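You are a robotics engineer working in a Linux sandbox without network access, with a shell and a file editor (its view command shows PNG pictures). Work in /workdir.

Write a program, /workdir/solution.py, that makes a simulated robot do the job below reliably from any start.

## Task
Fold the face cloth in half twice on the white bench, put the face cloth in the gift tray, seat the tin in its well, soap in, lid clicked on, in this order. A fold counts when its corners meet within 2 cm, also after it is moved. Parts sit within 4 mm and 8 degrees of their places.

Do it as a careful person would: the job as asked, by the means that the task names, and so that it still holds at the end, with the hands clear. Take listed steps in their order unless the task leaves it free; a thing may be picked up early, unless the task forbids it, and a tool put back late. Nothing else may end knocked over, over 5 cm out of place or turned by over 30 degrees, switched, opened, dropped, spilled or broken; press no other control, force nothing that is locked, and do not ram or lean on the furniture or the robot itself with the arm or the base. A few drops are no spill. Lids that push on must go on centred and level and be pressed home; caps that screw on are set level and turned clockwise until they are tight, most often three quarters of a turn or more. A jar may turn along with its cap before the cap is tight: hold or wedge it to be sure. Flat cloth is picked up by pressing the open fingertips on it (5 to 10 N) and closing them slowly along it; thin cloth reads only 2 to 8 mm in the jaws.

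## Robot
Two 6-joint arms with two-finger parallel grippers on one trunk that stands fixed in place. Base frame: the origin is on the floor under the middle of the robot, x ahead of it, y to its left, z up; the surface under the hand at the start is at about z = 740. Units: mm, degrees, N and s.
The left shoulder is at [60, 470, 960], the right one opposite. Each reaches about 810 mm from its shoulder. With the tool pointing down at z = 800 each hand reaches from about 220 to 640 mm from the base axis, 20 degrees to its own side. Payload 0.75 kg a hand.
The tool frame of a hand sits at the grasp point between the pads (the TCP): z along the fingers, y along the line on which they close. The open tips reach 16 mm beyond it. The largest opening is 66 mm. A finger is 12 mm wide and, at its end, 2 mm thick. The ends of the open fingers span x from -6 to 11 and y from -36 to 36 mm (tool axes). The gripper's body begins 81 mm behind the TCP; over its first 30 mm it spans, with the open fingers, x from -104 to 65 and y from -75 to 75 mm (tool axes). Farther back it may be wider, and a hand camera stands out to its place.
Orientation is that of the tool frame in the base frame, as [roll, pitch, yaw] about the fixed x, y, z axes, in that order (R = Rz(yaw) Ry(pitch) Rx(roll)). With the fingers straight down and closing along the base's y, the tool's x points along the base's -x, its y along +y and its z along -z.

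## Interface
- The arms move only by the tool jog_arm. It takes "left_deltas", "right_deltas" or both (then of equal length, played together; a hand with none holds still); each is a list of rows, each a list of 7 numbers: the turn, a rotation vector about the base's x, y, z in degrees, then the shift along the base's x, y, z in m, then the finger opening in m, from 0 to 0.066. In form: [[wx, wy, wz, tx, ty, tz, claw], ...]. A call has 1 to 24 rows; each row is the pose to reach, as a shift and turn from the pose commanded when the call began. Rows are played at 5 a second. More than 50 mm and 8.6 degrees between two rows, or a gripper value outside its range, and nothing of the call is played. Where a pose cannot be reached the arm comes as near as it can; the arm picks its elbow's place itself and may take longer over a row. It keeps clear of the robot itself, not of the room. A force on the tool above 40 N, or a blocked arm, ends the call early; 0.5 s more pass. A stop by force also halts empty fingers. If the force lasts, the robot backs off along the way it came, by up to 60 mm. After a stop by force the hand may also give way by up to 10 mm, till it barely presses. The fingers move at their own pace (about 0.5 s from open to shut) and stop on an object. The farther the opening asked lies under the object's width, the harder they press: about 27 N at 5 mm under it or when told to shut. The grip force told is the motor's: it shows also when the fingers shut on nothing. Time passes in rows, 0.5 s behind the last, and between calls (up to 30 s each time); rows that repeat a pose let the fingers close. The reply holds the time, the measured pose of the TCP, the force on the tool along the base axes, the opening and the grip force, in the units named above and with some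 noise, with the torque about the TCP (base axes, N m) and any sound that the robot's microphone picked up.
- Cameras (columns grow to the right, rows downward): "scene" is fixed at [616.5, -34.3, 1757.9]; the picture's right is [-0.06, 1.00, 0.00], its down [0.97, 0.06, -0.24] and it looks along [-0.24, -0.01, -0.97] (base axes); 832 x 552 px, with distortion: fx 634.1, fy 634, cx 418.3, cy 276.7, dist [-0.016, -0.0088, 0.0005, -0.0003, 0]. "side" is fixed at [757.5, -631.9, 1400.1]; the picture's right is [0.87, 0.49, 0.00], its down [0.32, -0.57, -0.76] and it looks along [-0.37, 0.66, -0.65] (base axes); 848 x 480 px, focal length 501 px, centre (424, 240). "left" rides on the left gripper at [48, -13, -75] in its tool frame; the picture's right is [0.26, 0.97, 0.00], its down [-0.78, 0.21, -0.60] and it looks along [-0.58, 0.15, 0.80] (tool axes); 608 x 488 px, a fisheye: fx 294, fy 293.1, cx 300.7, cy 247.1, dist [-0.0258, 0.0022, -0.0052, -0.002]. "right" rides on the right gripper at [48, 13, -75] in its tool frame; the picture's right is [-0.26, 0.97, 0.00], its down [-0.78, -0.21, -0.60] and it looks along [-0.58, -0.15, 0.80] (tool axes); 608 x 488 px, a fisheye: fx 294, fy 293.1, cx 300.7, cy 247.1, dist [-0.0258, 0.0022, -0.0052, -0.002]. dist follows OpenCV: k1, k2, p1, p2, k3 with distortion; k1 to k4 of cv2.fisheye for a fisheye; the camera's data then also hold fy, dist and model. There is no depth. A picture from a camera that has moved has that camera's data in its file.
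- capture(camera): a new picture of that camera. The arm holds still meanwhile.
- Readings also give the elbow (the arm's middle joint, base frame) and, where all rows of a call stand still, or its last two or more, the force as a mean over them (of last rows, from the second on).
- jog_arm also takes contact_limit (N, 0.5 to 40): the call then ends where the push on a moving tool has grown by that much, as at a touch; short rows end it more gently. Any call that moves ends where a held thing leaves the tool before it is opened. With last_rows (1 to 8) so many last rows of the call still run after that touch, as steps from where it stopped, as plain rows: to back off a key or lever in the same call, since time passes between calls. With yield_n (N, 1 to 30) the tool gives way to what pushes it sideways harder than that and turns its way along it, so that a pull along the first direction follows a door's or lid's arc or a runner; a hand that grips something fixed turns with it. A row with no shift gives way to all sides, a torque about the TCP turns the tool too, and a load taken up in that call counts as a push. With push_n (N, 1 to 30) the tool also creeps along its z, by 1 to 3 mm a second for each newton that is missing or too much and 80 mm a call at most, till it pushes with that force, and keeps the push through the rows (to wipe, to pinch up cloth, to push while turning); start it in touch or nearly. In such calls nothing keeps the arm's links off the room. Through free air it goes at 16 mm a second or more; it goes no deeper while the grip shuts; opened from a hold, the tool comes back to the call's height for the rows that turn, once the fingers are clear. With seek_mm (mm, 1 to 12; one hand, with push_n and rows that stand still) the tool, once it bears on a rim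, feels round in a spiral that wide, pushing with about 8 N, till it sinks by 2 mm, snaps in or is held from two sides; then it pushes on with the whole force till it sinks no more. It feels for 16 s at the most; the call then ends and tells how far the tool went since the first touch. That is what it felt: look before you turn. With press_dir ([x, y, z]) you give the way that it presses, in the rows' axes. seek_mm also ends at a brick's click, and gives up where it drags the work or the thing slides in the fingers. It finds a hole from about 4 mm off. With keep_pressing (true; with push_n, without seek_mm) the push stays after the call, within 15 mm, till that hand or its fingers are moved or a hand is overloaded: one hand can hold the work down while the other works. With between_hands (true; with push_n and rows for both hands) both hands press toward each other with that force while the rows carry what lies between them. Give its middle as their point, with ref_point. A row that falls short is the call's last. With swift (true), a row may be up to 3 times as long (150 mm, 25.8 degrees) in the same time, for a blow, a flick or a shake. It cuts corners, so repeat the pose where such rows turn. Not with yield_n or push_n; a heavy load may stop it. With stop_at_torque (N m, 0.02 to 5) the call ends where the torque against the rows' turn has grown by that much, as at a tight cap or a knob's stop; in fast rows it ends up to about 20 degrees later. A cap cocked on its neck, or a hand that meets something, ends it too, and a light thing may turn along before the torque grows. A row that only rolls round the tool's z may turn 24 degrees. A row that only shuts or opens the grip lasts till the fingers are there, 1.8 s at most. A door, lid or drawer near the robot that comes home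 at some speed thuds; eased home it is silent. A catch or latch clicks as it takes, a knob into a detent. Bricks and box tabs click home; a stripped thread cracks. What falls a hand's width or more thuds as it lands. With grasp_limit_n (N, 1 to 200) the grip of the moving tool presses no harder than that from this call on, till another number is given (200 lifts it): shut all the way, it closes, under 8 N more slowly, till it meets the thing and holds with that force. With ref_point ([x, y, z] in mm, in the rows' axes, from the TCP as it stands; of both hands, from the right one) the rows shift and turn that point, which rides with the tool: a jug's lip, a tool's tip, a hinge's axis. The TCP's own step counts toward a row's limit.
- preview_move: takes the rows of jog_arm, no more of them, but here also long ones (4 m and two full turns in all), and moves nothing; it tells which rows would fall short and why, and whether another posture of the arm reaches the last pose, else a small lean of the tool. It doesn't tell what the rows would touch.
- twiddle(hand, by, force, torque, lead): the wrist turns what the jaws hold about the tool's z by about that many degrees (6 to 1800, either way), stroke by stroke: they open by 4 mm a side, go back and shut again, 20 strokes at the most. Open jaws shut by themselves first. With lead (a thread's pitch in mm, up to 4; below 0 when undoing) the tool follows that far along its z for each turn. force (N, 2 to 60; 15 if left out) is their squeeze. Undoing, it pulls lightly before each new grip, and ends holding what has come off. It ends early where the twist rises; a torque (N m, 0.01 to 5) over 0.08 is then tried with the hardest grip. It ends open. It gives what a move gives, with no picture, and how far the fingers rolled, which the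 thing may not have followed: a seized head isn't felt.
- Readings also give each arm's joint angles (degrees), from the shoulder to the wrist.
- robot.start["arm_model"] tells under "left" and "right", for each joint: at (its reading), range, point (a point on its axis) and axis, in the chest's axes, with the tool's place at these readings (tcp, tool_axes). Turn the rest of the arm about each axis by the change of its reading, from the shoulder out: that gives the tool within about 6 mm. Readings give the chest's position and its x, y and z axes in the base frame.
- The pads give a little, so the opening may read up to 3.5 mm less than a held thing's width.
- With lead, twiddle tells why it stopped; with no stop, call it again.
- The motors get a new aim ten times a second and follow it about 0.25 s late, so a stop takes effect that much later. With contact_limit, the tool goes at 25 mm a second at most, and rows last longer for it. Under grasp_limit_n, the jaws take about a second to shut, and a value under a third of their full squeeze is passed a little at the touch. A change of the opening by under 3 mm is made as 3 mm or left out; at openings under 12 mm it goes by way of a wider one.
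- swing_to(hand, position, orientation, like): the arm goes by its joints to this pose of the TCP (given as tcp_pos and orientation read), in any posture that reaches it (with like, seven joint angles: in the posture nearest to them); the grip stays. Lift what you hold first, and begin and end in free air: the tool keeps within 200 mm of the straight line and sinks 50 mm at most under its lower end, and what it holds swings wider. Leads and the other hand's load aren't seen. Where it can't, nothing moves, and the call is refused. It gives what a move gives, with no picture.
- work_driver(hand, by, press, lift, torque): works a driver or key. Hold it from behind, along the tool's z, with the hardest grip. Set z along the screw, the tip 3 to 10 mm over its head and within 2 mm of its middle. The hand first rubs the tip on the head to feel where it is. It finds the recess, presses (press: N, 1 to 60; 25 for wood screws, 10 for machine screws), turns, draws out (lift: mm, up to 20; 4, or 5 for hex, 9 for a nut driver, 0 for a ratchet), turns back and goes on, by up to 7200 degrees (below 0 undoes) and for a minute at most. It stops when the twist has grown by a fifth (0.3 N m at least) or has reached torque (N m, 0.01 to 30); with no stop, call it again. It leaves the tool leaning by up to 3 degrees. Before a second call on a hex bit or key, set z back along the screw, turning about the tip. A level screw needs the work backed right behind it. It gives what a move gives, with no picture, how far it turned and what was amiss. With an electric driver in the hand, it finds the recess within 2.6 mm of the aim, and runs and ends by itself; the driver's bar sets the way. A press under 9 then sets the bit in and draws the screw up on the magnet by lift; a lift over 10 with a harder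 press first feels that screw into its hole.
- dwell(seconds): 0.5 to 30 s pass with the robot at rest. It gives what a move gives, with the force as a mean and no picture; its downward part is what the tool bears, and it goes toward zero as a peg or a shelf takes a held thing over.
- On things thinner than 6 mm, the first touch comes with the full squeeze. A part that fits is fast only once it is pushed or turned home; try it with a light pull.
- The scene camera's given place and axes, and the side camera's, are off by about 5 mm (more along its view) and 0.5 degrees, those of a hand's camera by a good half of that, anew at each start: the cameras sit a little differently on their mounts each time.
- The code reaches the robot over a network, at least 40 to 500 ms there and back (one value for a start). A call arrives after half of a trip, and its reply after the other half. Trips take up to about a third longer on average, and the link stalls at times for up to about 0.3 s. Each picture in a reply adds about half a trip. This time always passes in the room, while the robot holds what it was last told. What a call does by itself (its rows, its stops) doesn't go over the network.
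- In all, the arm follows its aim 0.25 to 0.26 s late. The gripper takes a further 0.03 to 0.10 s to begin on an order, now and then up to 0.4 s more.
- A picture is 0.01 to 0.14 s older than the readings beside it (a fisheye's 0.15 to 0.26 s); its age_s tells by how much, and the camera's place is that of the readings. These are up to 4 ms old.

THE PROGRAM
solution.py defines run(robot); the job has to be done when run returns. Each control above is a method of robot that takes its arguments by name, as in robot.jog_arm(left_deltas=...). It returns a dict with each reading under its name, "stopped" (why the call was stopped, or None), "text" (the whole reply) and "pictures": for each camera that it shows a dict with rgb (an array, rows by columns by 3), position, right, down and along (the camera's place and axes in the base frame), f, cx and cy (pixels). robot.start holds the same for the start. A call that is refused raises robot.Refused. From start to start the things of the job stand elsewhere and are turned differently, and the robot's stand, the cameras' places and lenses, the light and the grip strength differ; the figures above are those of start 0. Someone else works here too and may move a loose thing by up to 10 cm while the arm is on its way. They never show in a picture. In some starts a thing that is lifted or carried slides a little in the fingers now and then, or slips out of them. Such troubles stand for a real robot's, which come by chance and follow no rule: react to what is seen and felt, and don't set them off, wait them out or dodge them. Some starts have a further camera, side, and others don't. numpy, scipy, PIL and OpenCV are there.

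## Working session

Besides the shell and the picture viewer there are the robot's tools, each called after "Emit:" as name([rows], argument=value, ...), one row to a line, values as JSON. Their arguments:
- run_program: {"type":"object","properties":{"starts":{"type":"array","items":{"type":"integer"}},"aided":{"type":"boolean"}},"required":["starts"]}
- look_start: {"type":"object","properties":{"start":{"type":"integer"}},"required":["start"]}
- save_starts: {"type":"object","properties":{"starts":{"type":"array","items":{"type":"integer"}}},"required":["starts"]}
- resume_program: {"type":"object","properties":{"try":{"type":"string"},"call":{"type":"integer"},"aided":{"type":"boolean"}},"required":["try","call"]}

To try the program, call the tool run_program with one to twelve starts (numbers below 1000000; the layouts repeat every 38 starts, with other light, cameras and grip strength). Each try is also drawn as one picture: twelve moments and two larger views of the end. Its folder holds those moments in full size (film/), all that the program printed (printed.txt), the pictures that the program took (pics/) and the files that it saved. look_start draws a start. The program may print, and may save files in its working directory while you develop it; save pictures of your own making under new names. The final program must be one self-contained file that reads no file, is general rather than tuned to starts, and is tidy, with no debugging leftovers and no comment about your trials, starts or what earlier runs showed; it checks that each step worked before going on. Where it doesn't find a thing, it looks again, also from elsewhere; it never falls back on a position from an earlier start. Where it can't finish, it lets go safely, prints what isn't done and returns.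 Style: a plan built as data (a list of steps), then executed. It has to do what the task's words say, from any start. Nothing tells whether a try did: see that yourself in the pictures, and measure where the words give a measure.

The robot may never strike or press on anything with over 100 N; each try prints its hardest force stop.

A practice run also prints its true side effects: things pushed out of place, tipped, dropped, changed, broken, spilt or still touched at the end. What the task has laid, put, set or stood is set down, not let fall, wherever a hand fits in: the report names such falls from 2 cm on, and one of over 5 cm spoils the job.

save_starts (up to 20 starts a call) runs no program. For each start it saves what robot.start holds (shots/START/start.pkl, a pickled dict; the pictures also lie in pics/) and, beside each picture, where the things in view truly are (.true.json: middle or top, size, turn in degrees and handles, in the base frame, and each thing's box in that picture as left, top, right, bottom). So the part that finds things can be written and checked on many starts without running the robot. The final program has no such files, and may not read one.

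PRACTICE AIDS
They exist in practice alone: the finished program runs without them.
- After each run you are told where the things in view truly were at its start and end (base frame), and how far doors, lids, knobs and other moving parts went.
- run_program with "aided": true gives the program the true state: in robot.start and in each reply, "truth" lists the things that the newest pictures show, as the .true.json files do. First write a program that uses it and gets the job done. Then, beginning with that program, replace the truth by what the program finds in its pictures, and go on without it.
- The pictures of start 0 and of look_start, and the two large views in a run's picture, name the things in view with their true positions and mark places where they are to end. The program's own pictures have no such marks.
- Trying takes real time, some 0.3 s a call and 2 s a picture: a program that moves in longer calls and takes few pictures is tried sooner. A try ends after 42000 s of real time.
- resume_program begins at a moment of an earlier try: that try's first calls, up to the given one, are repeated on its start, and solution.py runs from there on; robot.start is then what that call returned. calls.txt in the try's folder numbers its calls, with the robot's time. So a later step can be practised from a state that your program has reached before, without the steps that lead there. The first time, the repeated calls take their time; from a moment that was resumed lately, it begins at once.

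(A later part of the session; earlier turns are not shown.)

```bash
cd /workdir; cat src/g_fold.py
```

```text
# ---------------------------------------------------------------- folding the cloth

CLOTH = 302.0         # side of the square
LAYER = 4.5           # thickness, lying

# A hem is pinched with the outer finger this far outside it. It unrolls forward when it is let go, so the fingers
# stop short of the goal. The inner layers gain length in the second fold, and the upper ones creep forward when the
# cloth is carried, which the shifts aside and the skew allow for.
Fold = namedtuple("Fold", "layers opening outside roll push short aside height release")
FIRST = Fold(layers=1, opening=40, outside=7, roll=3, push=6, short=35, aside=7.5, height=14, release=26)
SECOND = Fold(layers=2, opening=50, outside=8, roll=6, push=7, short=34, aside=-2.5, height=22, release=30)
SKEW = {"left": -6.0, "right": 7.0}                                  # how much farther each hand takes the first hem
ARC = ((136, 94), (96, 87), (60, 68), (32, 41), (12, 16), (0, 0))   # how far short of its goal and above it a hem travels


def lies_as(outline, length, breadth):
    """Whether the outline is about that of a rectangle of this size."""
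    sides = sorted(cv2.minAreaRect(outline[:, :2].astype(np.float32))[1], reverse=True)
    note("size", sides, area_of(outline) / (length * breadth))
    return np.all(np.abs(np.subtract(sides, (length, breadth)) - 5) < 28) and area_of(outline) > 0.8 * length * breadth


def survey_cloth(job, folds):
    """The outline of the cloth, which has to lie as after so many folds."""
    outline = job.search("cloth", lambda view: cloth_outline(view, (3.0, 6.0, 10.0)[folds]))
    if not lies_as(outline, CLOTH / 2 ** (folds // 2), CLOTH / 2 ** ((folds + 1) // 2)):
        raise Trouble("the cloth does not lie %s" % ("spread out", "folded once", "folded twice")[folds])
    return outline


def check_unmoved(job, outline):
    """Whatever the hands leave in sight of the cloth has to be within its outline."""
    now = cloth_outline(job.rig.look("scene"), outline[0, 2] - BENCH)
    polygon = outline[:, :2].astype(np.float32)
    beyond = [] if now is None else [-cv2.pointPolygonTest(polygon, tuple(point), True) for point in now[::4, :2].tolist()]
    note("unmoved", len(beyond), np.sort(beyond)[-8:])
    if np.sum(np.greater(beyond, 7)) > 6:
        raise Trouble("the cloth has moved")


def check_hold(job, hands, least_width):
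    if any(job.rig.arms[hand].width < least_width for hand in hands):
        raise Trouble("the fingers do not hold all of the cloth")


def edge_point(outline, point, outward):
    """Where the outline ends in that direction, on the line through the point."""
    band = outline[np.abs((outline - point) @ np.cross(UP, outward)) < 6]
    return level(point + outward * np.max((band - point) @ outward), BENCH) if len(band) else level(point, BENCH)


def folding_site(scene, outline):
    """The place of the cloth's far left corner for folding: close to the left shoulder and clear of the other things."""
    near_edge, right_edge = bench_edges(scene, outline)
    things = clutter(scene)
    things = things[(things[:, 0] > near_edge + 20) & (things[:, 1] > outline[:, 1].mean())]
    site = np.array([max(near_edge + 148, 425), max(right_edge + 322, 50), BENCH])
    while site[1] > right_edge + 309 and np.sum(np.all((things - site)[:, :2] < 45, 1)) >= 4:
        site[1] -= 4
    return site


def pinch(job, outline, grips, fold):
    """Lowers the open fingers onto the cloth, presses and closes them along it."""
    rig = job.rig
    rig.go({hand: [moved(pose, UP * (LAYER * fold.layers + 16))] for hand, pose in grips.items()},
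           within=2, opening=fold.opening, hold=1)
    check_unmoved(job, outline)
    for hand, pose in grips.items():
        arm, press = rig.arms[hand], dict(push_n=fold.push, press_dir=[0, 0, -1])
        rig.follow({hand: [moved(arm.pose, UP * (pose[2, 3] + fold.layers - arm.pose[2, 3]))]}, step=6)
        for _ in range(4):
            height = arm.pose[2, 3]
            rig.grip([hand], fold.opening, 3, **press)
            if height - arm.pose[2, 3] < 2 and arm.force[2] > fold.push - 1:
                break
        closing = [[0.0] * 6 + [share * fold.opening / 1000] for share in (1, 0.8, 0.6, 0.4, 0)]
        rig.jog({hand: closing}, grasp_limit_n=200, **press)


def fold_away(job):
    """The first fold: both hands take the near corners, draw the cloth within reach and lay them on the far ones."""
    rig = job.rig
    outline = survey_cloth(job, 0)
    corners, site = corners_of(outline), folding_site(job.scene, outline)
    job.free_spot = site + (-85, -40, 0)
    across = unit(corners[0] - corners[1])
    ahead, grips = np.cross(across, UP), {}
    for hand, corner in zip(HANDS, corners):
        point = edge_point(outline, corner - SIDE[hand] * across * 20, -ahead) + ahead * (FIRST.opening / 2 - FIRST.outside)
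        grips[hand] = reaching(rig.arms[hand], point, azimuth_of(ahead) - 90 * SIDE[hand], 10, SIDE[hand] * FIRST.roll)
    rig.follow({hand: [moved(grips[hand], UP * 110)] for hand in HANDS}, opening=FIRST.opening)
    pinch(job, outline, grips, FIRST)
    taut_span = (rig.left.tips - rig.right.tips) @ across + 10
    aside = ((rig.left.tips + rig.right.tips) / 2 - corners[:2].mean(0)) @ across + FIRST.aside
    job.way_down = {hand: [moved(grips[hand], UP * 8)] for hand in HANDS}
    rig.follow({hand: [moved(grips[hand], UP * 45)] for hand in HANDS}, step=15)
    probe(job, "lift1")
    check_hold(job, HANDS, 1.9)

    def hem(middles, azimuth):
        return {hand: [reaching(rig.arms[hand], middle + heading(azimuth + 90 * SIDE[hand]) * taut_span / 2,
                                azimuth - 90 * SIDE[hand], 10) for middle in middles] for hand in HANDS}

    job.way_down = hem([site + (-back - FIRST.short, -CLOTH / 2, height + FIRST.height) for back, height in ARC], 0)
    rig.follow(hem([site + (-169, -CLOTH / 2, 30), site + (-204, -CLOTH / 2, 125)], 0), step=20, hold=1)
    drawn = cloth_outline(rig.look("scene"))
    if drawn is None:
        raise Trouble("the cloth is out of sight")
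    far = dict(zip(HANDS, corners_of(drawn, 0)[:1:-1]))
    across = unit(far["left"] - far["right"])
    ahead = np.cross(across, UP)
    goal = level((far["left"] + far["right"]) / 2, BENCH + FIRST.height) - ahead * FIRST.short + across * aside
    probe(job, "drag", (np.array([far["right"], far["left"]]), site))
    lay_hem(job, hem([goal - ahead * back + UP * height for back, height in ARC], azimuth_of(ahead)), far, ahead)


def lay_hem(job, arcs, far, ahead):
    """Takes the hem along its arcs, follows the far corners where they slide ahead, and lets go."""
    rig, slid = job.rig, dict.fromkeys(HANDS, 0.0)
    shallow = {hand: np.interp(rig.arms[hand].width, [2.65, 2.95], [15, 0]) for hand in HANDS}   # a thin hold unrolls less

    def stations(first):
        return {hand: [moved(pose, ahead * (SKEW[hand] + shallow[hand] + slid[hand])) for pose in arcs[hand][first:]] for hand in HANDS}

    job.way_down = stations(-1)
    rig.go(stations(0), step=20, hold=1)
    for _ in range(4):
        ends = {hand: cloth_end(rig.look(hand), far[hand], ahead, -SIDE[hand] * np.arange(4, 30, 2)) or 0.0 for hand in HANDS}
        note("ends", ends, shallow)
        if max(ends[hand] - slid[hand] for hand in HANDS) < 4:
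            break
        slid = {hand: max(ends[hand], slid[hand]) for hand in HANDS}
        rig.go(stations(-2), step=15, hold=1)
    probe(job, "down1", slid)
    job.way_down = {}
    rig.grip(HANDS, FIRST.release)
    rig.follow({hand: [moved(stations(-1)[hand][0], ahead * 5 + UP * 25), arcs[hand][2]] for hand in HANDS}, step=20)


def fold_across(job):
    """The second fold: the right hand takes the middle of the right edge and lays it on the left one."""
    rig, arm = job.rig, job.rig.right
    outline = survey_cloth(job, 1)
    corners = corners_of(outline)
    probe(job, "fold1", corners)
    across = unit(corners[3] - corners[2])
    ahead = np.cross(across, UP)
    point = edge_point(outline, corners[2] - ahead * 77, -across) + across * (SECOND.opening / 2 - SECOND.outside)
    grip = reaching(arm, point, azimuth_of(ahead), 0, SECOND.roll)
    rig.follow({"right": [moved(grip, UP * 90)], "left": [job.aim("left", corners[3] - across * 10, 220, -15, 25)]},
               opening=SECOND.opening)
    pinch(job, outline, {"right": grip}, SECOND)
    stagger = np.clip(np.linalg.norm(corners[3] - corners[2]) - CLOTH, 0, 14)   # the top layer hides so much of the goal
    offset = (ahead * ((arm.tips - corners[2]) @ ahead + SECOND.aside) - across * (SECOND.short + 0.7 * stagger)
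              + UP * SECOND.height)
    job.way_down = {"right": [moved(grip, UP * 12)]}
    rig.follow({"right": [moved(grip, UP * 35 + across * 20)]}, step=15)
    probe(job, "lift2")
    check_hold(job, ["right"], 3.8)

    def hem(stations):
        return {"right": [reaching(arm, corner + offset - across * back + UP * height, azimuth_of(ahead))
                          for back, height in stations]}

    corner, rest = level(corners[3], BENCH), ARC[-2:]
    job.way_down = hem(rest)
    rig.follow(hem(((205, 55), (175, 78)) + ARC[:-2]), step=20, hold=1)
    for _ in range(3):
        view = rig.look("left")
        corner = corner + across * (cloth_end(view, corner + UP * 3, across, np.arange(8, 30, 2)) or 0.0)
        corner = corner + ahead * (cloth_end(view, corner + UP * 6, ahead, -np.arange(6, 22, 2)) or 0.0)
        gap = corner + offset - arm.tips
        probe(job, "aim2", (corner, gap))
        if gap @ across < 4.5 and gap[2] > -15:
            break
        rig.follow(hem(rest), step=15, hold=1)
        rest = ARC[-1:]
    probe(job, "down2")
    job.way_down, job.bottom_corner = {}, corner
    rig.grip(["right"], SECOND.release)
    rig.follow(hem(((-5, 25), (40, 90))), step=20)


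def cloth_is_halved(job):
    return survey_cloth(job, 1) is not None


def cloth_is_quartered(job):
    return survey_cloth(job, 2) is not None


# ---------------------------------------------------------------- carrying the cloth
#
# The open corner, where all four layers end, has a frame: it lies at the tip of the lowest layer, with x along the diagonal.

PIN = (54.0, 0.0, 14.5)                         # where the upper fingertip pins the layers
SCOOP_OPENINGS = np.arange(66.0, 23.0, -3.0)
GRIP_WIDTH = 10.0                               # of four layers in the jaws
CORNER_IN_TRAY = frame((COMPARTMENT_X - 83, -60, TRAY_FLOOR), turn(UP * 35))

# Stations of the lower fingertip in that frame, with the slope of the fingers. Jaws that land steeper than they were
# filled make up for the creep of the layers.
LIFTING = ((50, 2, 34, 56), (66, 5, 58, 56), (93, 11, 92, 64), (122, 17, 130, 71), (149, 23, 168, 75), (157, 25, 215, 75))
LANDING = ((171, 7, 215, 75), (162, 6, 168, 75), (134, 5, 130, 75), (101, 3, 92, 75), (71, 2, 63, 75), (57, 1, 43, 75))
LEAVING = ((6, 0, 37, 75), (-14, 0, 38, 75), (-20, 0, 60, 75), (-20, 0, 120, 75))


def open_corner(job, outline):
    """The open corner's frame, on the bench or on the floor of the tray, and by how much other layers may overhang it."""
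    in_tray = over_tray(job, outline.mean(0))
    corners = corners_of(outline, azimuth_of(job.tray[:3, 1]) + 90 if in_tray else 0)
    inward = azimuth_of(corners[2] + corners[3] - corners[0] - corners[1]) - 135
    outer = frame(level(outer_corner(outline, inward + 180), BENCH + TRAY_FLOOR * in_tray), turn(UP * inward))
    seen = place(inverse(outer), job.bottom_corner)[:2]
    tip = 0.75 * seen + (2.5, 0) if np.linalg.norm(seen) < 25 else np.array([5.0, 4.0])
    return outer @ frame((max(tip[0], 0), 0.6 * tip[1], 0)), max(tip[0], 0)


def scooping(corner, lean):
    """Poses in which the upper fingertip stays on the cloth while the lower one slides in under the corner."""
    rolls = -np.degrees(np.arcsin(PIN[2] / (SCOOP_OPENINGS + 2)))
    return [corner @ tool_pose(PIN, 90, lean, roll, np.add(FINGERTIPS, (0, -opening / 2, 0)))
            for opening, roll in zip(SCOOP_OPENINGS, rolls)]


def corner_path(arm, corner, stations, lean, opening=GRIP_WIDTH):
    lower_tip = np.add(FINGERTIPS, (0, opening / 2, 0))
    return [tilted_into_reach(arm, corner @ tool_pose(point, 90, lean, slope - 90, lower_tip)) for *point, slope in stations]


def clamp_corner(job, outline, corner, overhang, lean):
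    """The left hand takes all four layers by their faces, after pushing back those that overhang too far."""
    rig, arm, scoop = job.rig, job.rig.left, scooping(corner, lean)
    inside = nudged(scoop[0], np.r_[UP * 3, corner[:3, 1] * -8], place(scoop[0], np.add(FINGERTIPS, (0, OPEN / 2, 0))))
    outside = moved(inside, corner[:3, 0] * -max(PIN[0] + overhang + 8 - OPEN, 0))
    rig.follow({"left": [tilted_into_reach(arm, moved(outside, UP * 110)), moved(outside, UP * 50)]},
               step=40, opening=SCOOP_OPENINGS[0], grasp_limit_n=200)
    rig.settle("left", moved(outside, UP * 21), within=2, tries=2)
    probe(job, "hover3", None)
    check_unmoved(job, outline)
    rig.follow({"left": [outside, outside, inside, scoop[0]]}, step=5, hold=1)
    for _ in range(4):
        height = arm.pose[2, 3]
        rig.press("left", 4, [arm.opening] * 3)
        if height - arm.pose[2, 3] < 1.5:
            break
    probe(job, "touch3", None)
    rig.trace("left", [moved(pose, UP * (arm.pose[2, 3] - scoop[0][2, 3])) for pose in scoop], SCOOP_OPENINGS)
    probe(job, "under3", None)
    rig.grip(["left"], 0, 3)
    probe(job, "pinch3", None)


def lay_corner(job, corner, lean):
    """Lets the hanging cloth down and draws it out. The jaws open and leave slowly, so that the lowest layer unfolds."""
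    rig, arm = job.rig, job.rig.left
    path = corner_path(arm, corner, LANDING, lean)
    job.way_down = {"left": path[-1:]}
    rig.follow({"left": path[1:]}, step=15, hold=1)
    for _ in range(3):
        if arm.pose[2, 3] - path[-1][2, 3] > 2.5:
            rig.sink("left", min(arm.pose[2, 3] - path[-1][2, 3], 10))
    probe(job, "down3", corner)
    job.way_down, corner = {}, moved(corner, level(arm.pose[:3, 3] - path[-1][:3, 3], 0))
    rig.jog({"left": [[0.0] * 6 + [min(opening, OPEN) / 1000] for opening in np.linspace(13, 86, 24).tolist()]})
    probe(job, "open3", corner)
    way_out = corner_path(arm, corner, LEAVING, lean, OPEN)
    rig.follow({"left": way_out[:2]}, step=3)
    rig.follow({"left": way_out[2:]}, step=15)
    probe(job, "carried", corner)


def carry_cloth(job):
    """Lifts the folded cloth by its open corner and lays it into the tray's compartment."""
    rig, arm = job.rig, job.rig.left
    outline = survey_cloth(job, 2)
    update_tray(job, job.scene)
    corner, overhang = open_corner(job, outline)
    probe(job, "fold2", corner)
    lean = arm.least_lean(lambda lean: [moved(scooping(corner, lean)[end], UP * 30) for end in (0, -1)])
    note("lean", lean, "overhang", overhang)
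    clamp_corner(job, outline, corner, overhang, lean)
    way_up = corner_path(arm, corner, LIFTING, lean)
    job.way_down = {"left": way_up[:1]}
    rig.follow({"left": way_up[1:2]}, step=15, hold=1)
    probe(job, "lift3", corner)
    check_hold(job, ["left"], 6.5)
    job.way_down = {"left": way_up[::-1]}
    rig.follow({"left": way_up[2:]}, step=18, hold=3)
    probe(job, "hang3", corner)
    for _ in range(4):
        corner = job.tray @ CORNER_IN_TRAY
        above = corner_path(arm, corner, LANDING, lean)[0]
        rig.follow({"left": [arm.raised_to(above[2, 3]), above]}, step=22, hold=2)
        if update_tray(job, rig.look("scene")) < 8:
            return lay_corner(job, corner, lean)
    raise Trouble("the tray does not stay in place")


def cloth_is_in_tray(job):
    outline = survey_cloth(job, 2)
    update_tray(job, job.scene)
    spread = np.abs(place(inverse(job.tray), outline)[:, :2] - (COMPARTMENT_X, 0)).max(0)
    note("in tray", spread)
    return np.all(spread < (DIVIDER_X - COMPARTMENT_X + 3, TRAY_HALF[1] - 3))
```

```bash
cd /workdir; cat src/e_arm.py src/y_plan.py
```

```text
# ---------------------------------------------------------------- the arms

def tool_pose(target, azimuth, lean=0.0, roll=0.0, point=(0, 0, 0)):
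    """Puts a point of the tool frame on the target, with the hand facing the azimuth.

    lean swings the fingertips forward about the line on which they close, roll swings them to the left.
    """
    rotation = turn(UP * azimuth) @ turn([roll, 0, 0]) @ turn([0, -lean, 0]) @ np.diag([-1.0, 1.0, -1.0])
    return frame(target - rotation @ np.asarray(point, float), rotation)


def waypoints(start, goals, step, swing):
    """Poses of each hand in equally many even steps from start through the goals."""
    poses = {hand: [] for hand in goals}
    for ends in zip(*goals.values()):
        ends = dict(zip(goals, ends))
        gaps = {hand: step_between(start[hand], ends[hand]) for hand in goals}
        count = int(max(max(np.linalg.norm(gap[:3]) / step, np.linalg.norm(gap[3:]) / swing) for gap in gaps.values())) + 1
        for hand in goals:
            poses[hand] += [nudged(start[hand], gaps[hand] * (k + 1) / count) for k in range(count)]
        start = ends
    return poses


class Arm:
    """An arm's joints, with what is learnt about where its tool and camera truly are."""

    def __init__(self, hand, start):
        model = start["arm_model"][hand]
        chest = frame(start["chest position"], np.array(start["chest axes"], float).T)
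        self.hand = hand
        self.moving = [i for i, axis in enumerate(model["axis"]) if np.any(axis)]
        self.rest = np.array(model["at"], float)[self.moving]
        self.limits = np.array(model["range"], float)[self.moving]
        self.points = place(chest, model["point"])[self.moving]
        self.axes = unit(np.array(model["axis"], float)[self.moving]) @ chest[:3, :3].T
        u, _, v = np.linalg.svd(np.array(model["tool_axes"], float).T)
        self.rest_pose = chest @ frame(model["tcp"], u @ v)
        self.shoulder = self.points[1]
        self.offsets, self.shift, self.lead = np.zeros(6), np.zeros(3), np.zeros(6)
        self.read(start)
        self.opening = float(np.clip(self.width, 0, OPEN))
        self.stated_mount = self.mount = inverse(self.forward(self.joints)[0]) @ stated_pose(start["pictures"][hand])

    def read(self, reply):
        self.joints = np.array(reply[self.hand + "_joint angles"], float)[self.moving]
        self.width = float(reply[self.hand + "_grip_width"])
        self.force = np.array(reply[self.hand + "_force"], float)
        roll, pitch, yaw = reply[self.hand + "_orientation"]
        stated = frame(reply[self.hand + "_tcp_pos"], turn([0, 0, yaw]) @ turn([0, pitch, 0]) @ turn([roll, 0, 0]))
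        self.joints = self.backward(stated, self.joints)

    def forward(self, joints):
        """The tool pose by the arm's model, and its change per degree of each joint."""
        chain, axes, points = np.eye(4), [], []
        for axis, point, angle in zip(self.axes, self.points, joints - self.rest):
            axes.append(chain[:3, :3] @ axis)
            points.append(place(chain, point))
            rotation = turn(axis * angle)
            chain = chain @ frame(point - rotation @ point, rotation)
        pose = chain @ self.rest_pose
        return pose, np.hstack([np.radians(np.cross(axes, pose[:3, 3] - points)), axes]).T

    def backward(self, pose, joints):
        for _ in range(25):
            reached, slopes = self.forward(joints)
            gap = step_between(reached, pose)
            if np.abs(gap).max() < 0.005:
                break
            joints = joints + np.clip(np.linalg.solve(slopes.T @ slopes + 1e-3 * np.eye(6), slopes.T @ gap), -15, 15)
        return joints

    def true_pose(self, joints):
        return moved(self.forward(joints + self.offsets)[0], self.shift)

    @property
    def pose(self):
        return self.true_pose(self.joints)

    @property
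    def tips(self):
        return place(self.pose, FINGERTIPS)

    def reaches(self, pose, spare=0.0):
        return np.linalg.norm(place(pose, WRIST) - self.shoulder) <= REACH - spare

    def toward(self, point):
        return azimuth_of(point - self.shoulder)

    def raised_to(self, height):
        """The present pose lifted to at least this height, and drawn in where the arm's length demands it."""
        pose = moved(self.pose, UP * max(0, height - self.pose[2, 3]))
        while not self.reaches(pose, -8):
            pose = moved(pose, -5 * heading(self.toward(pose[:3, 3])))
        return pose

    def least_lean(self, poses_at, least=0, most=45):
        """The smallest lean at which all the poses that poses_at(lean) lists are within reach."""
        for lean in range(least, most + 1):
            if all(self.reaches(pose) for pose in poses_at(lean)):
                return lean
        raise Trouble("out of the %s hand's reach" % self.hand)

    def margin(self, goals):
        """By how many degrees the joints stay clear of their stops, and the wrist of being straight, on the way."""
        if not all(self.reaches(pose) for pose in goals):
            return -90.0
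        joints = np.array([entry[1] for entry in self.commands(waypoints({0: self.pose}, {0: goals}, 60, 12)[0])])
        stops = np.minimum(joints - self.limits[:, 0], self.limits[:, 1] - joints).min()
        return min(2 * stops - 16, np.abs(joints[:, 4]).min() - 12)

    def commands(self, poses):
        """For each true pose: the command that leads every joint by its play, the joints and that lead."""
        joints, lead, plan = self.joints, self.lead, []
        for pose in poses:
            goal = self.backward(moved(pose, -self.shift), joints + self.offsets) - self.offsets
            joints, lead = goal, np.clip(lead + 12 * (goal - joints), -PLAY, PLAY)
            plan.append((self.forward(joints + lead)[0], joints, lead))
        return plan


def reaching(arm, point, azimuth, least=0, roll=0.0):
    """The most upright pose within reach that has the fingertips on the point."""
    def pose(lean):
        return tool_pose(point, azimuth, lean, roll, FINGERTIPS)
    return pose(arm.least_lean(lambda lean: [pose(lean)], least))


def tilted_into_reach(arm, pose):
    """The pose tilted about its fingertips toward the shoulder, as far as the arm's length demands."""
    tips = place(pose, FINGERTIPS)
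    axis = heading(arm.toward(tips) - 90)

    def tilted(angle):
        return nudged(pose, np.r_[0, 0, 0, axis * angle], tips)
    return tilted(arm.least_lean(lambda angle: [tilted(angle)]))


class Rig:
    """The robot, moved and seen through in the true world frame."""

    def __init__(self, robot):
        self.robot = robot
        self.arms = {hand: Arm(hand, robot.start) for hand in HANDS}
        self.left, self.right = self.arms["left"], self.arms["right"]
        self.sounds = ""
        self.fixed = {name: stated_pose(picture) for name, picture in robot.start["pictures"].items() if name not in HANDS}
        self.whites = {name: View(picture, stated_pose(picture)).white for name, picture in robot.start["pictures"].items()}

    def jog(self, rows, **options):
        try:
            reply = self.robot.jog_arm(**{hand + "_deltas": rows[hand] for hand in rows}, **options)
        except self.robot.Refused as refusal:
            raise Trouble("move refused: %s" % refusal)
        for arm in self.arms.values():
            arm.read(reply)
        for hand in rows:
            self.arms[hand].opening = rows[hand][-1][6] * 1000
        self.sounds += str(reply.get("heard") or "")
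        return reply

    def follow(self, goals, step=34.0, opening=None, hold=0, **options):
        """Takes the hands through their lists of poses. Only a move with a contact limit may end early."""
        poses = waypoints({hand: self.arms[hand].pose for hand in goals}, goals, step, 6.5)
        count = len(next(iter(poses.values())))
        plans = {hand: self.arms[hand].commands(poses[hand]) for hand in goals}
        before = {hand: self.arms[hand].forward(self.arms[hand].joints + self.arms[hand].lead)[0] for hand in goals}
        commands = waypoints(before, {hand: [entry[0] for entry in plans[hand]] for hand in goals}, 49.0, 8.4)
        for hand in goals:
            commands[hand] += commands[hand][-1:] * hold
        total = len(next(iter(commands.values())))
        for first in range(0, total, 24):
            rows = {}
            for hand in goals:
                claw = (self.arms[hand].opening if opening is None else opening) / 1000
                steps = [step_between(before[hand], pose) for pose in commands[hand][first:first + 24]]
                rows[hand] = [[*map(float, gap[3:]), *map(float, gap[:3] / 1000), float(claw)] for gap in steps]
                before[hand] = commands[hand][first:first + 24][-1]
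            reply = self.jog(rows, **options)
            if reply["stopped"]:
                break
        for hand in goals:
            _, joints, lead = plans[hand][count - 1]
            arm = self.arms[hand]
            arm.lead = np.clip(lead + (0 if reply["stopped"] else joints - arm.joints), -PLAY, PLAY)
        if reply["stopped"] and "contact_limit" not in options:
            raise Trouble("move stopped: %s" % reply["stopped"])
        return reply

    def trace(self, hand, poses, openings):
        """Plays one pose and one opening in each row."""
        arm = self.arms[hand]
        plan, before = arm.commands(poses), arm.forward(arm.joints + arm.lead)[0]
        for first in range(0, len(plan), 24):
            commands = [entry[0] for entry in plan[first:first + 24]]
            steps = [step_between(before, command) for command in commands]
            self.jog({hand: [[*map(float, gap[3:]), *map(float, gap[:3] / 1000), float(opening / 1000)]
                             for gap, opening in zip(steps, openings[first:])]})
            before = commands[-1]
        arm.lead = plan[-1][2]

    def go(self, goals, within=3.0, tries=5, **options):
        """Follows the poses, then corrects until the hands are that close to the last ones."""
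        self.follow(goals, **options)
        for _ in range(tries):
            off = {hand: poses[-1:] for hand, poses in goals.items() if self.distance(hand, poses[-1]) > within}
            if not off:
                return
            self.follow(off, hold=1)

    def settle(self, hand, pose, within=1.0, tries=4):
        """Comes down onto the pose with every joint running the same way each time, so that its play does not matter."""
        arm = self.arms[hand]
        above, goal = (entry[1] for entry in arm.commands([moved(pose, UP * 12), pose]))
        way = np.where(goal > above - 0.05, 1, -1)
        run_up = way * np.maximum(np.abs(goal - above), 2.8 * PLAY + 0.5)
        for _ in range(tries):
            self.follow({hand: [arm.true_pose(goal - run_up * share) for share in (1, 1, 0.7, 0.45, 0.25, 0.1, 0)]}, hold=2)
            arm.lead = way * PLAY
            miss = arm.tips - place(pose, FINGERTIPS)
            if np.linalg.norm(miss * [1, 1, 0.4]) < within:
                break

    def sink(self, hand, depth):
        """Goes straight down from where the hand has settled, which keeps each joint on its side of its play."""
        claw = self.arms[hand].opening / 1000
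        self.jog({hand: [[0.0] * 5 + [float(-depth * share / 1000), claw] for share in (0.25, 0.5, 0.75, 1, 1, 1)]})

    def distance(self, hand, pose):
        gap = step_between(self.arms[hand].pose, pose)
        return max(np.linalg.norm(gap[:3]), np.linalg.norm(gap[3:]))

    def grip(self, hands, opening, rows=2, **options):
        return self.jog({hand: [[0.0] * 6 + [opening / 1000]] * rows for hand in hands}, **options)

    def press(self, hand, force, openings):
        """Pushes down while the fingers go through the openings. The wrist gives outward under load, so the push is aimed inward."""
        arm = self.arms[hand]
        slant = np.radians(np.clip(75 - np.linalg.norm((arm.tips - arm.shoulder)[:2]) / 15, 0, 50))
        direction = -UP * np.cos(slant) - heading(arm.toward(arm.tips)) * np.sin(slant)
        for _ in range(4):
            reply = self.jog({hand: [[0.0] * 6 + [opening / 1000] for opening in openings]}, grasp_limit_n=200,
                             push_n=float(max(force * np.cos(slant), 1)), press_dir=direction.tolist())
            if "left the tool" not in str(reply["stopped"]):
                break
            openings = openings[int(np.argmin(np.abs(np.subtract(openings, arm.width)))):]

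    def look(self, camera, mask=True):
        picture = self.robot.capture(camera=camera)["pictures"][camera]
        if camera not in HANDS:
            return View(picture, self.fixed[camera], self.whites[camera])
        arm = self.arms[camera]
        arm.joints = arm.backward(stated_pose(picture) @ inverse(arm.stated_mount), arm.joints)
        view = View(picture, arm.pose @ arm.mount, self.whites[camera])
        for body in finger_bodies(arm.width) if mask else ():
            view.hide(place(arm.pose, body))
        return view


# ---------------------------------------------------------------- the plan

Step = namedtuple("Step", "name action check tries")

PLAN = [
    Step("get to know the left arm", calibrate_left, None, 4),
    Step("get to know the right arm", calibrate_right, None, 4),
    Step("fold the cloth once", fold_away, cloth_is_halved, 4),
    Step("fold the cloth a second time", fold_across, cloth_is_quartered, 4),
    Step("lay the cloth in the tray", carry_cloth, cloth_is_in_tray, 4),
    Step("seat the tin in its well", seat_tin, tin_is_seated, 6),
    Step("put the soap in the tin", add_soap, soap_is_in, 6),
    Step("set the lid on the tin", set_lid, lid_is_set, 6),
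    Step("click the lid on", click_lid, lid_has_clicked, 4),
]


def attempt(job, step):
    """Does a step once. Returns by how many steps that has brought the job on."""
    done = True
    for function in filter(None, (step.action, step.check)):
        try:
            done = function(job) or function is step.action
        except Trouble as trouble:
            print("%s: %s" % (step.name, trouble))
            job.let_go_safely()
            if isinstance(trouble, Undone):
                return -1
            done = False
    if not done:
        print("%s: not achieved in this attempt" % step.name)
    return int(done)


def carry_out(job, plan):
    """Works through the plan for as long as each step has tries left. Returns the steps that are not done."""
    tries, index = [step.tries for step in plan], 0
    while index < len(plan) and tries[index]:
        tries[index] -= 1
        index += attempt(job, plan[index])
    return plan[index:]


def run(robot):
    job = Job(robot)
    not_done = carry_out(job, PLAN)
    job.let_go_safely()
    print("Not done: %s." % "; ".join(step.name for step in not_done) if not_done else "All done.")
```

```bash
cd /workdir; cat dev/t98.py dev/t97.py dev/t108.py dev/x23.py dev/hooks.py
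```

```text
# per start, in K rel c3: fold1 result, fold2 result, carry delta
from ld import *
load(globals())
I=lambda a:' '.join('%3d'%round(x) for x in np.ravel(a)); 
for r in sys.argv[1:]:
  X=[]
  for run in sorted(glob.glob('runs/%s_*'%r)):
    pr=pickle.load(open(run+'/log.pkl','rb'))['extra']['probe']; g={}
    for p in pr: g.setdefault(p[0],p)
    if 'carried' not in g: continue
    K=inverse(g['fold2'][5]@frame(rotation=turn(UP*45))); f1=place(K,g['fold1'][2]); A=place(K,g['fold2'][2]); B=place(inverse(g['carried'][5]@frame(rotation=turn(UP*45))),g['carried'][2])
    a=(A-A[3])[:3,:2]; b=(B-B[3])[:3,:2]; sp=lambda c:np.linalg.norm(c[:,None,:2]-c[:,:2],axis=2).max()
    row=np.r_[(f1[0]-f1[3])[:2],(f1[1]-f1[2])[:2],a.ravel(),(b-a).ravel(),b.ravel()]; X.append(row)
    print(run[-4:],'L%2d'%(int(run[-4:])%38),'f1',I(row[:4]),'| f2',I(a),'| d',I(b-a),'| end',I(b),'| %2d %2d'%(round(sp(A)),round(sp(B))),'c3K',I(A[3,:2]),'w3 %.1f'%g['pinch3'][4]['left'],'w1',I([10*g['lift1'][4][h] for h in HANDS]))
  X=np.array(X)
  for n,v in(('mean',X.mean(0)),('sd  ',X.std(0))): print(n,'    f1',I(v[:4]),'| f2',I(v[4:10]),'| d',I(v[10:16]),'| end',I(v[16:]))
# Monte Carlo: fold scatter (runs in argv[1]) + carry deltas (runs in argv[2]); best biases
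from ld import *
load(globals())
from scipy.optimize import minimize
I=lambda a:' '.join('%5.1f'%x for x in np.ravel(a))
def get(r):
    A=[];B=[]
    for run in sorted(glob.glob('runs/%s_*'%r)):
        try: pr=pickle.load(open(run+'/log.pkl','rb'))['extra']['probe']
        except Exception: continue
        g={}
        for p in pr: g.setdefault(p[0],p)
        if 'carried' not in g: continue
        for L,t in((A,'fold2'),(B,'carried')):
            c=place(inverse(g[t][5]@frame(rotation=turn(UP*45))),g[t][2]); L.append((c-c[3])[:3,:2].ravel())
    return np.array(A),np.array(B)
F=[get(r)[0] for r in sys.argv[1].split(',')]; Dl=np.vstack([np.subtract(*get(r)[::-1]) for r in sys.argv[2].split(',')])
mean=F[-1].mean(0) if len(sys.argv)<4 else np.vstack(F[-int(sys.argv[3]):]).mean(0); C=np.cov(np.vstack([f-f.mean(0) for f in F]).T)
for f in F: print('folds',I(f.mean(0)))
print('sd   ',I(np.sqrt(np.diag(C)))); print('delta',I(Dl.mean(0)),'sd',I(Dl.std(0)))
rs=np.random.RandomState(0); A=rs.multivariate_normal(mean,C,20000); Dn=rs.multivariate_normal(Dl.mean(0),np.cov(Dl.T),20000)
def sp(X,p):
    X=np.c_[X,np.zeros((len(X),2))].reshape(-1,4,2).copy(); X[:,0]+=[p[0],p[1]]; X[:,1]+=[-p[0]+p[3],p[2]+p[4]]; X[:,2]+=p[3:5]; return np.linalg.norm(X[:,:,None]-X[:,None],axis=3).max((1,2))
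sg=lambda s:1/(1+np.exp(-(s-20)))
rep=lambda p:'after>20 %.1f%%  before>20 %.1f%%'%(100*np.mean(sp(A+Dn,p)>20),100*np.mean(sp(A,p)>20))
print('now',rep(np.zeros(5)))
for w in(0.3,1):
    p=minimize(lambda p:np.mean(sg(sp(A+Dn,p)))+w*np.mean(sg(sp(A,p))),np.zeros(5),method='Powell').x
    print('w',w,'hem x, c0 y, c1 y, top x, top y',I(p),rep(p))
if len(sys.argv)>4:
    A0,D0=A.copy(),Dn.copy()
    def best(name):
        p=minimize(lambda p:np.mean(sg(sp(A+Dn,p)))+.7*np.mean(sg(sp(A,p))),np.zeros(5),method='Powell').x
        print('%-28s'%name,I(p),rep(p),'either %.1f%%'%(100*np.mean((sp(A,p)>20)|(sp(A+Dn,p)>20))))
    best('as is')
    Dn=D0.mean(0)+(D0-D0.mean(0))*.6; best('carry noise x0.6')
    Dn=D0-D0.mean(0)*.4; best('carry mean x0.6'); Dn=D0
    t=(A0[:,4:6]-mean[4:6])*.35; A=A0-np.c_[t*0,t,t]; best('fold2 noise x0.65')
    A=A0+[4,0,4,0,0,0]; best('hem slack 8')
# per cycle deltas (K frame, relative to c3 / D frame relative to c2) grouped by variant
from ld import *
load(globals())
I=lambda a:' '.join('%3d'%round(x) for x in np.ravel(a)); G={}
keys=sys.argv[1].split(',')
for r in sys.argv[2:]:
  for run in sorted(glob.glob('runs/%s_*'%r)):
    pr=pickle.load(open(run+'/log.pkl','rb'))['extra']['probe']; g={}; cyc=0
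    for p in pr:
        g[p[0]]=p
        if p[0]!='carried': continue
        K=lambda t:place(inverse(g[t][5]@frame(rotation=turn(UP*45))),g[t][2])
        A,B=K('fold2'),K('carried'); d=((B-B[3])-(A-A[3]))[:3,:2].ravel()
        D1=inverse(g['carried'][5]); dn=place(D1,g['down3'][2]); o=place(D1,g['open3'][2]); e=place(D1,g['carried'][2])
        G.setdefault(tuple(p[7].get(k) for k in keys),[]).append((cyc,run[-4:],d,(A-A[3])[:3,:2].ravel(),dn[3],o[3],e[3,:2],e[2,:2],g['lift3'][4]['left'])); cyc+=1
for k,v in G.items():
    print(k)
    for x in sorted(v,key=lambda x:x[0]): print(' ',x[0],x[1],'d',I(x[2]),'| before',I(x[3]),'| down c3',I(x[4]),'open',I(x[5]),'end',I(x[6]),'c2',I(x[7]),'w %.1f'%x[8])
    d=np.array([x[2] for x in v]); print('  median',I(np.median(d,0)),' mad-sd',I(1.48*np.median(np.abs(d-np.median(d,0)),0)))
LOOKS.update(pinch3=['left'],down3=['left'],open3=['left'],carried=['left'],down2=['left'])
def experiment(job):
    prepare(job)
    left=carry_out(job,PLAN[2:5])
    if left: print('FAILED',left[0].name)


# ---- dev hooks
import pickle, builtins, sys, traceback, time as _time
np.set_printoptions(precision=1, suppress=True, linewidth=200)
_OUT = open('out.txt', 'w')
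def note(*a): builtins.print(*a, file=_OUT, flush=True)
class Spy:
    def __init__(s, robot):
        s.robot, s.start, s.Refused, s.log, s.truth, s.time = robot, robot.start, robot.Refused, [], {}, 0
        s.take(robot.start)
    def take(s, r):
        tr = r.get('truth')
        if isinstance(tr, dict): tr = tr['things']
        for t in tr or []:
            if 'centre' in t or t['name'] == 'white bench': s.truth[t['name']] = t
        s.time = r.get('time', s.time)
    def __getattr__(s, name):
        def call(**k):
            r = getattr(s.robot, name)(**k); s.take(r)
            s.log.append((name, k, r))
            if name == 'capture': note(len(s.log), 'capture', k['camera'])
            else:
                hs = [h for h in HANDS if h + '_deltas' in k]
                note(len(s.log), name, 't', r.get('time'), {a: b for a, b in k.items() if 'deltas' not in a} or '',
                     *['%s n%d %s F%s w%s' % (h[0], len(k[h + '_deltas']), np.array(r[h + '_tcp_pos']), np.array(r[h + '_force']), r[h + '_grip_width']) for h in hs], r['stopped'] or '')
            return r
        return call
LAYOUTS={(528, -172): 0, (504, -229): 1, (535, -55): 2, (547, -192): 3, (502, -126): 4, (569, -114): 5, (519, -187): 6, (561, -174): 7, (515, -216): 8, (456, -69): 9, (541, -204): 10, (516, -167): 11, (496, -126): 12, (450, -85): 13, (570, -78): 14, (480, -226): 15, (510, -221): 16, (486, -248): 17, (524, -122): 18, (516, -221): 19, (559, -143): 20, (504, -21): 21, (517, -96): 22, (467, -146): 23, (525, -134): 24, (550, -177): 25, (521, -64): 26, (471, -132): 27, (498, -128): 28, (501, -223): 29, (464, -2): 30, (434, -138): 31, (486, -108): 32, (501, -93): 33, (495, -196): 34, (539, -171): 35, (533, -148): 36, (532, -252): 37}
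def layout():
    c=[t for t in (SPY.start['truth']['things'] if isinstance(SPY.start['truth'],dict) else SPY.start['truth']) if t['name']=='face cloth'][0]['centre']
    return LAYOUTS[min(LAYOUTS,key=lambda k:abs(k[0]-c[0])+abs(k[1]-c[1]))]
def run(robot):
    global SPY
    SPY = Spy(robot); job = Job(SPY); SPY.job = job; SPY.extra = {}
    try: experiment(job)
    except Exception: builtins.print(traceback.format_exc().split('\n')[-2][-200:]); note(traceback.format_exc())
    finally:
        for e in SPY.log:
            for p in e[2].get('pictures', {}).values(): p.pop('rgb', None)
        cal = {h: (a.offsets, a.shift, a.mount) for h, a in job.rig.arms.items()}
        st = {**SPY.start, "pictures": {c: {k: v for k, v in p.items() if k != "rgb"} for c, p in SPY.start["pictures"].items()}}
        pickle.dump(dict(start=st, log=SPY.log, cal=cal, fixed=job.rig.fixed, tray=job.tray, extra=SPY.extra), open('log.pkl', 'wb'))
def prepare(job):
    calibrate_left(job); t=SPY.truth['gift tray']; SPY.W=job.tray@inverse(frame(level(t['centre'],740),turn(UP*t['yaw']))); SPY.W=frame(job.tray[:3,3]-level(t['centre'],740))
    calibrate_right(job); tcorners(); note('cal',job.rig.right.offsets,job.rig.right.shift,SPY.W[:3,3])
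ORDER=[]
def tcorners():
    c=np.array(SPY.truth['face cloth']['own_corners'],float)
    if not ORDER:
        a=np.degrees(np.arctan2(*(c-c.mean(0))[:,[1,0]].T)); ORDER.extend(int(np.argmin(np.abs(wrapped(a-t)))) for t in (135,-135,-45,45))
    return place(SPY.W,c[ORDER])
def I(a): return ' '.join('%d'%round(x) for x in np.ravel(a))
NAMES={'tin':'soap tin','soap':'round soap','lid':'soap tin lid'}
LOOKS={}; P={}
def probe(job,tag,data=None):
    job=SPY.job; rig=job.rig
    if tag in('spot','hover','gripped','held','well','opened','seated'):
        arm=rig.left; SPY.extra.setdefault('parts',[]).append((tag,len(SPY.log),arm.pose,arm.width,[tuple(d) if isinstance(d,Fit) else d for d in data],dict(SPY.truth)))
        if tag=='well' or NAMES[data[0]] not in SPY.truth: return
        t=SPY.truth['gift tray']; T=SPY.W@frame(level(t['centre'],740),turn(UP*t['yaw']))
        name,f=data[:2]; t=SPY.truth[NAMES[name]]; h={'tin':28,'soap':24,'lid':13}[name]; c=place(SPY.W,t['centre'])
        note('##',tag,name,'true',c,'tilt',t['tilt'],'in tray',place(inverse(T),c+UP*h/2),'tips-top',arm.tips-c-UP*h/2,
             *(['fit-true',place(f.pose,(0,0,-h/2))-c,'tilt %.1f sup %.2f seen %.2f'%(tilt_of(f.pose),f.support,f.seen)] if f else ['nofit'])); return
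    for c in LOOKS.get(tag,[]): rig.look(c)
    c=tcorners(); tips={h:a.tips for h,a in rig.arms.items()}
    SPY.extra.setdefault('probe',[]).append((tag,len(SPY.log),c,tips,{h:a.width for h,a in rig.arms.items()},data,SPY.truth['face cloth']['top_z'],dict(P),{h:a.pose for h,a in rig.arms.items()}))
    note('##',tag,c.round().tolist())
    if tag in('fold2','carried','end'): print(tag[0]+'%d'%np.linalg.norm(c[:,None,:2]-c[:,:2],axis=2).max(),end=' ')
```

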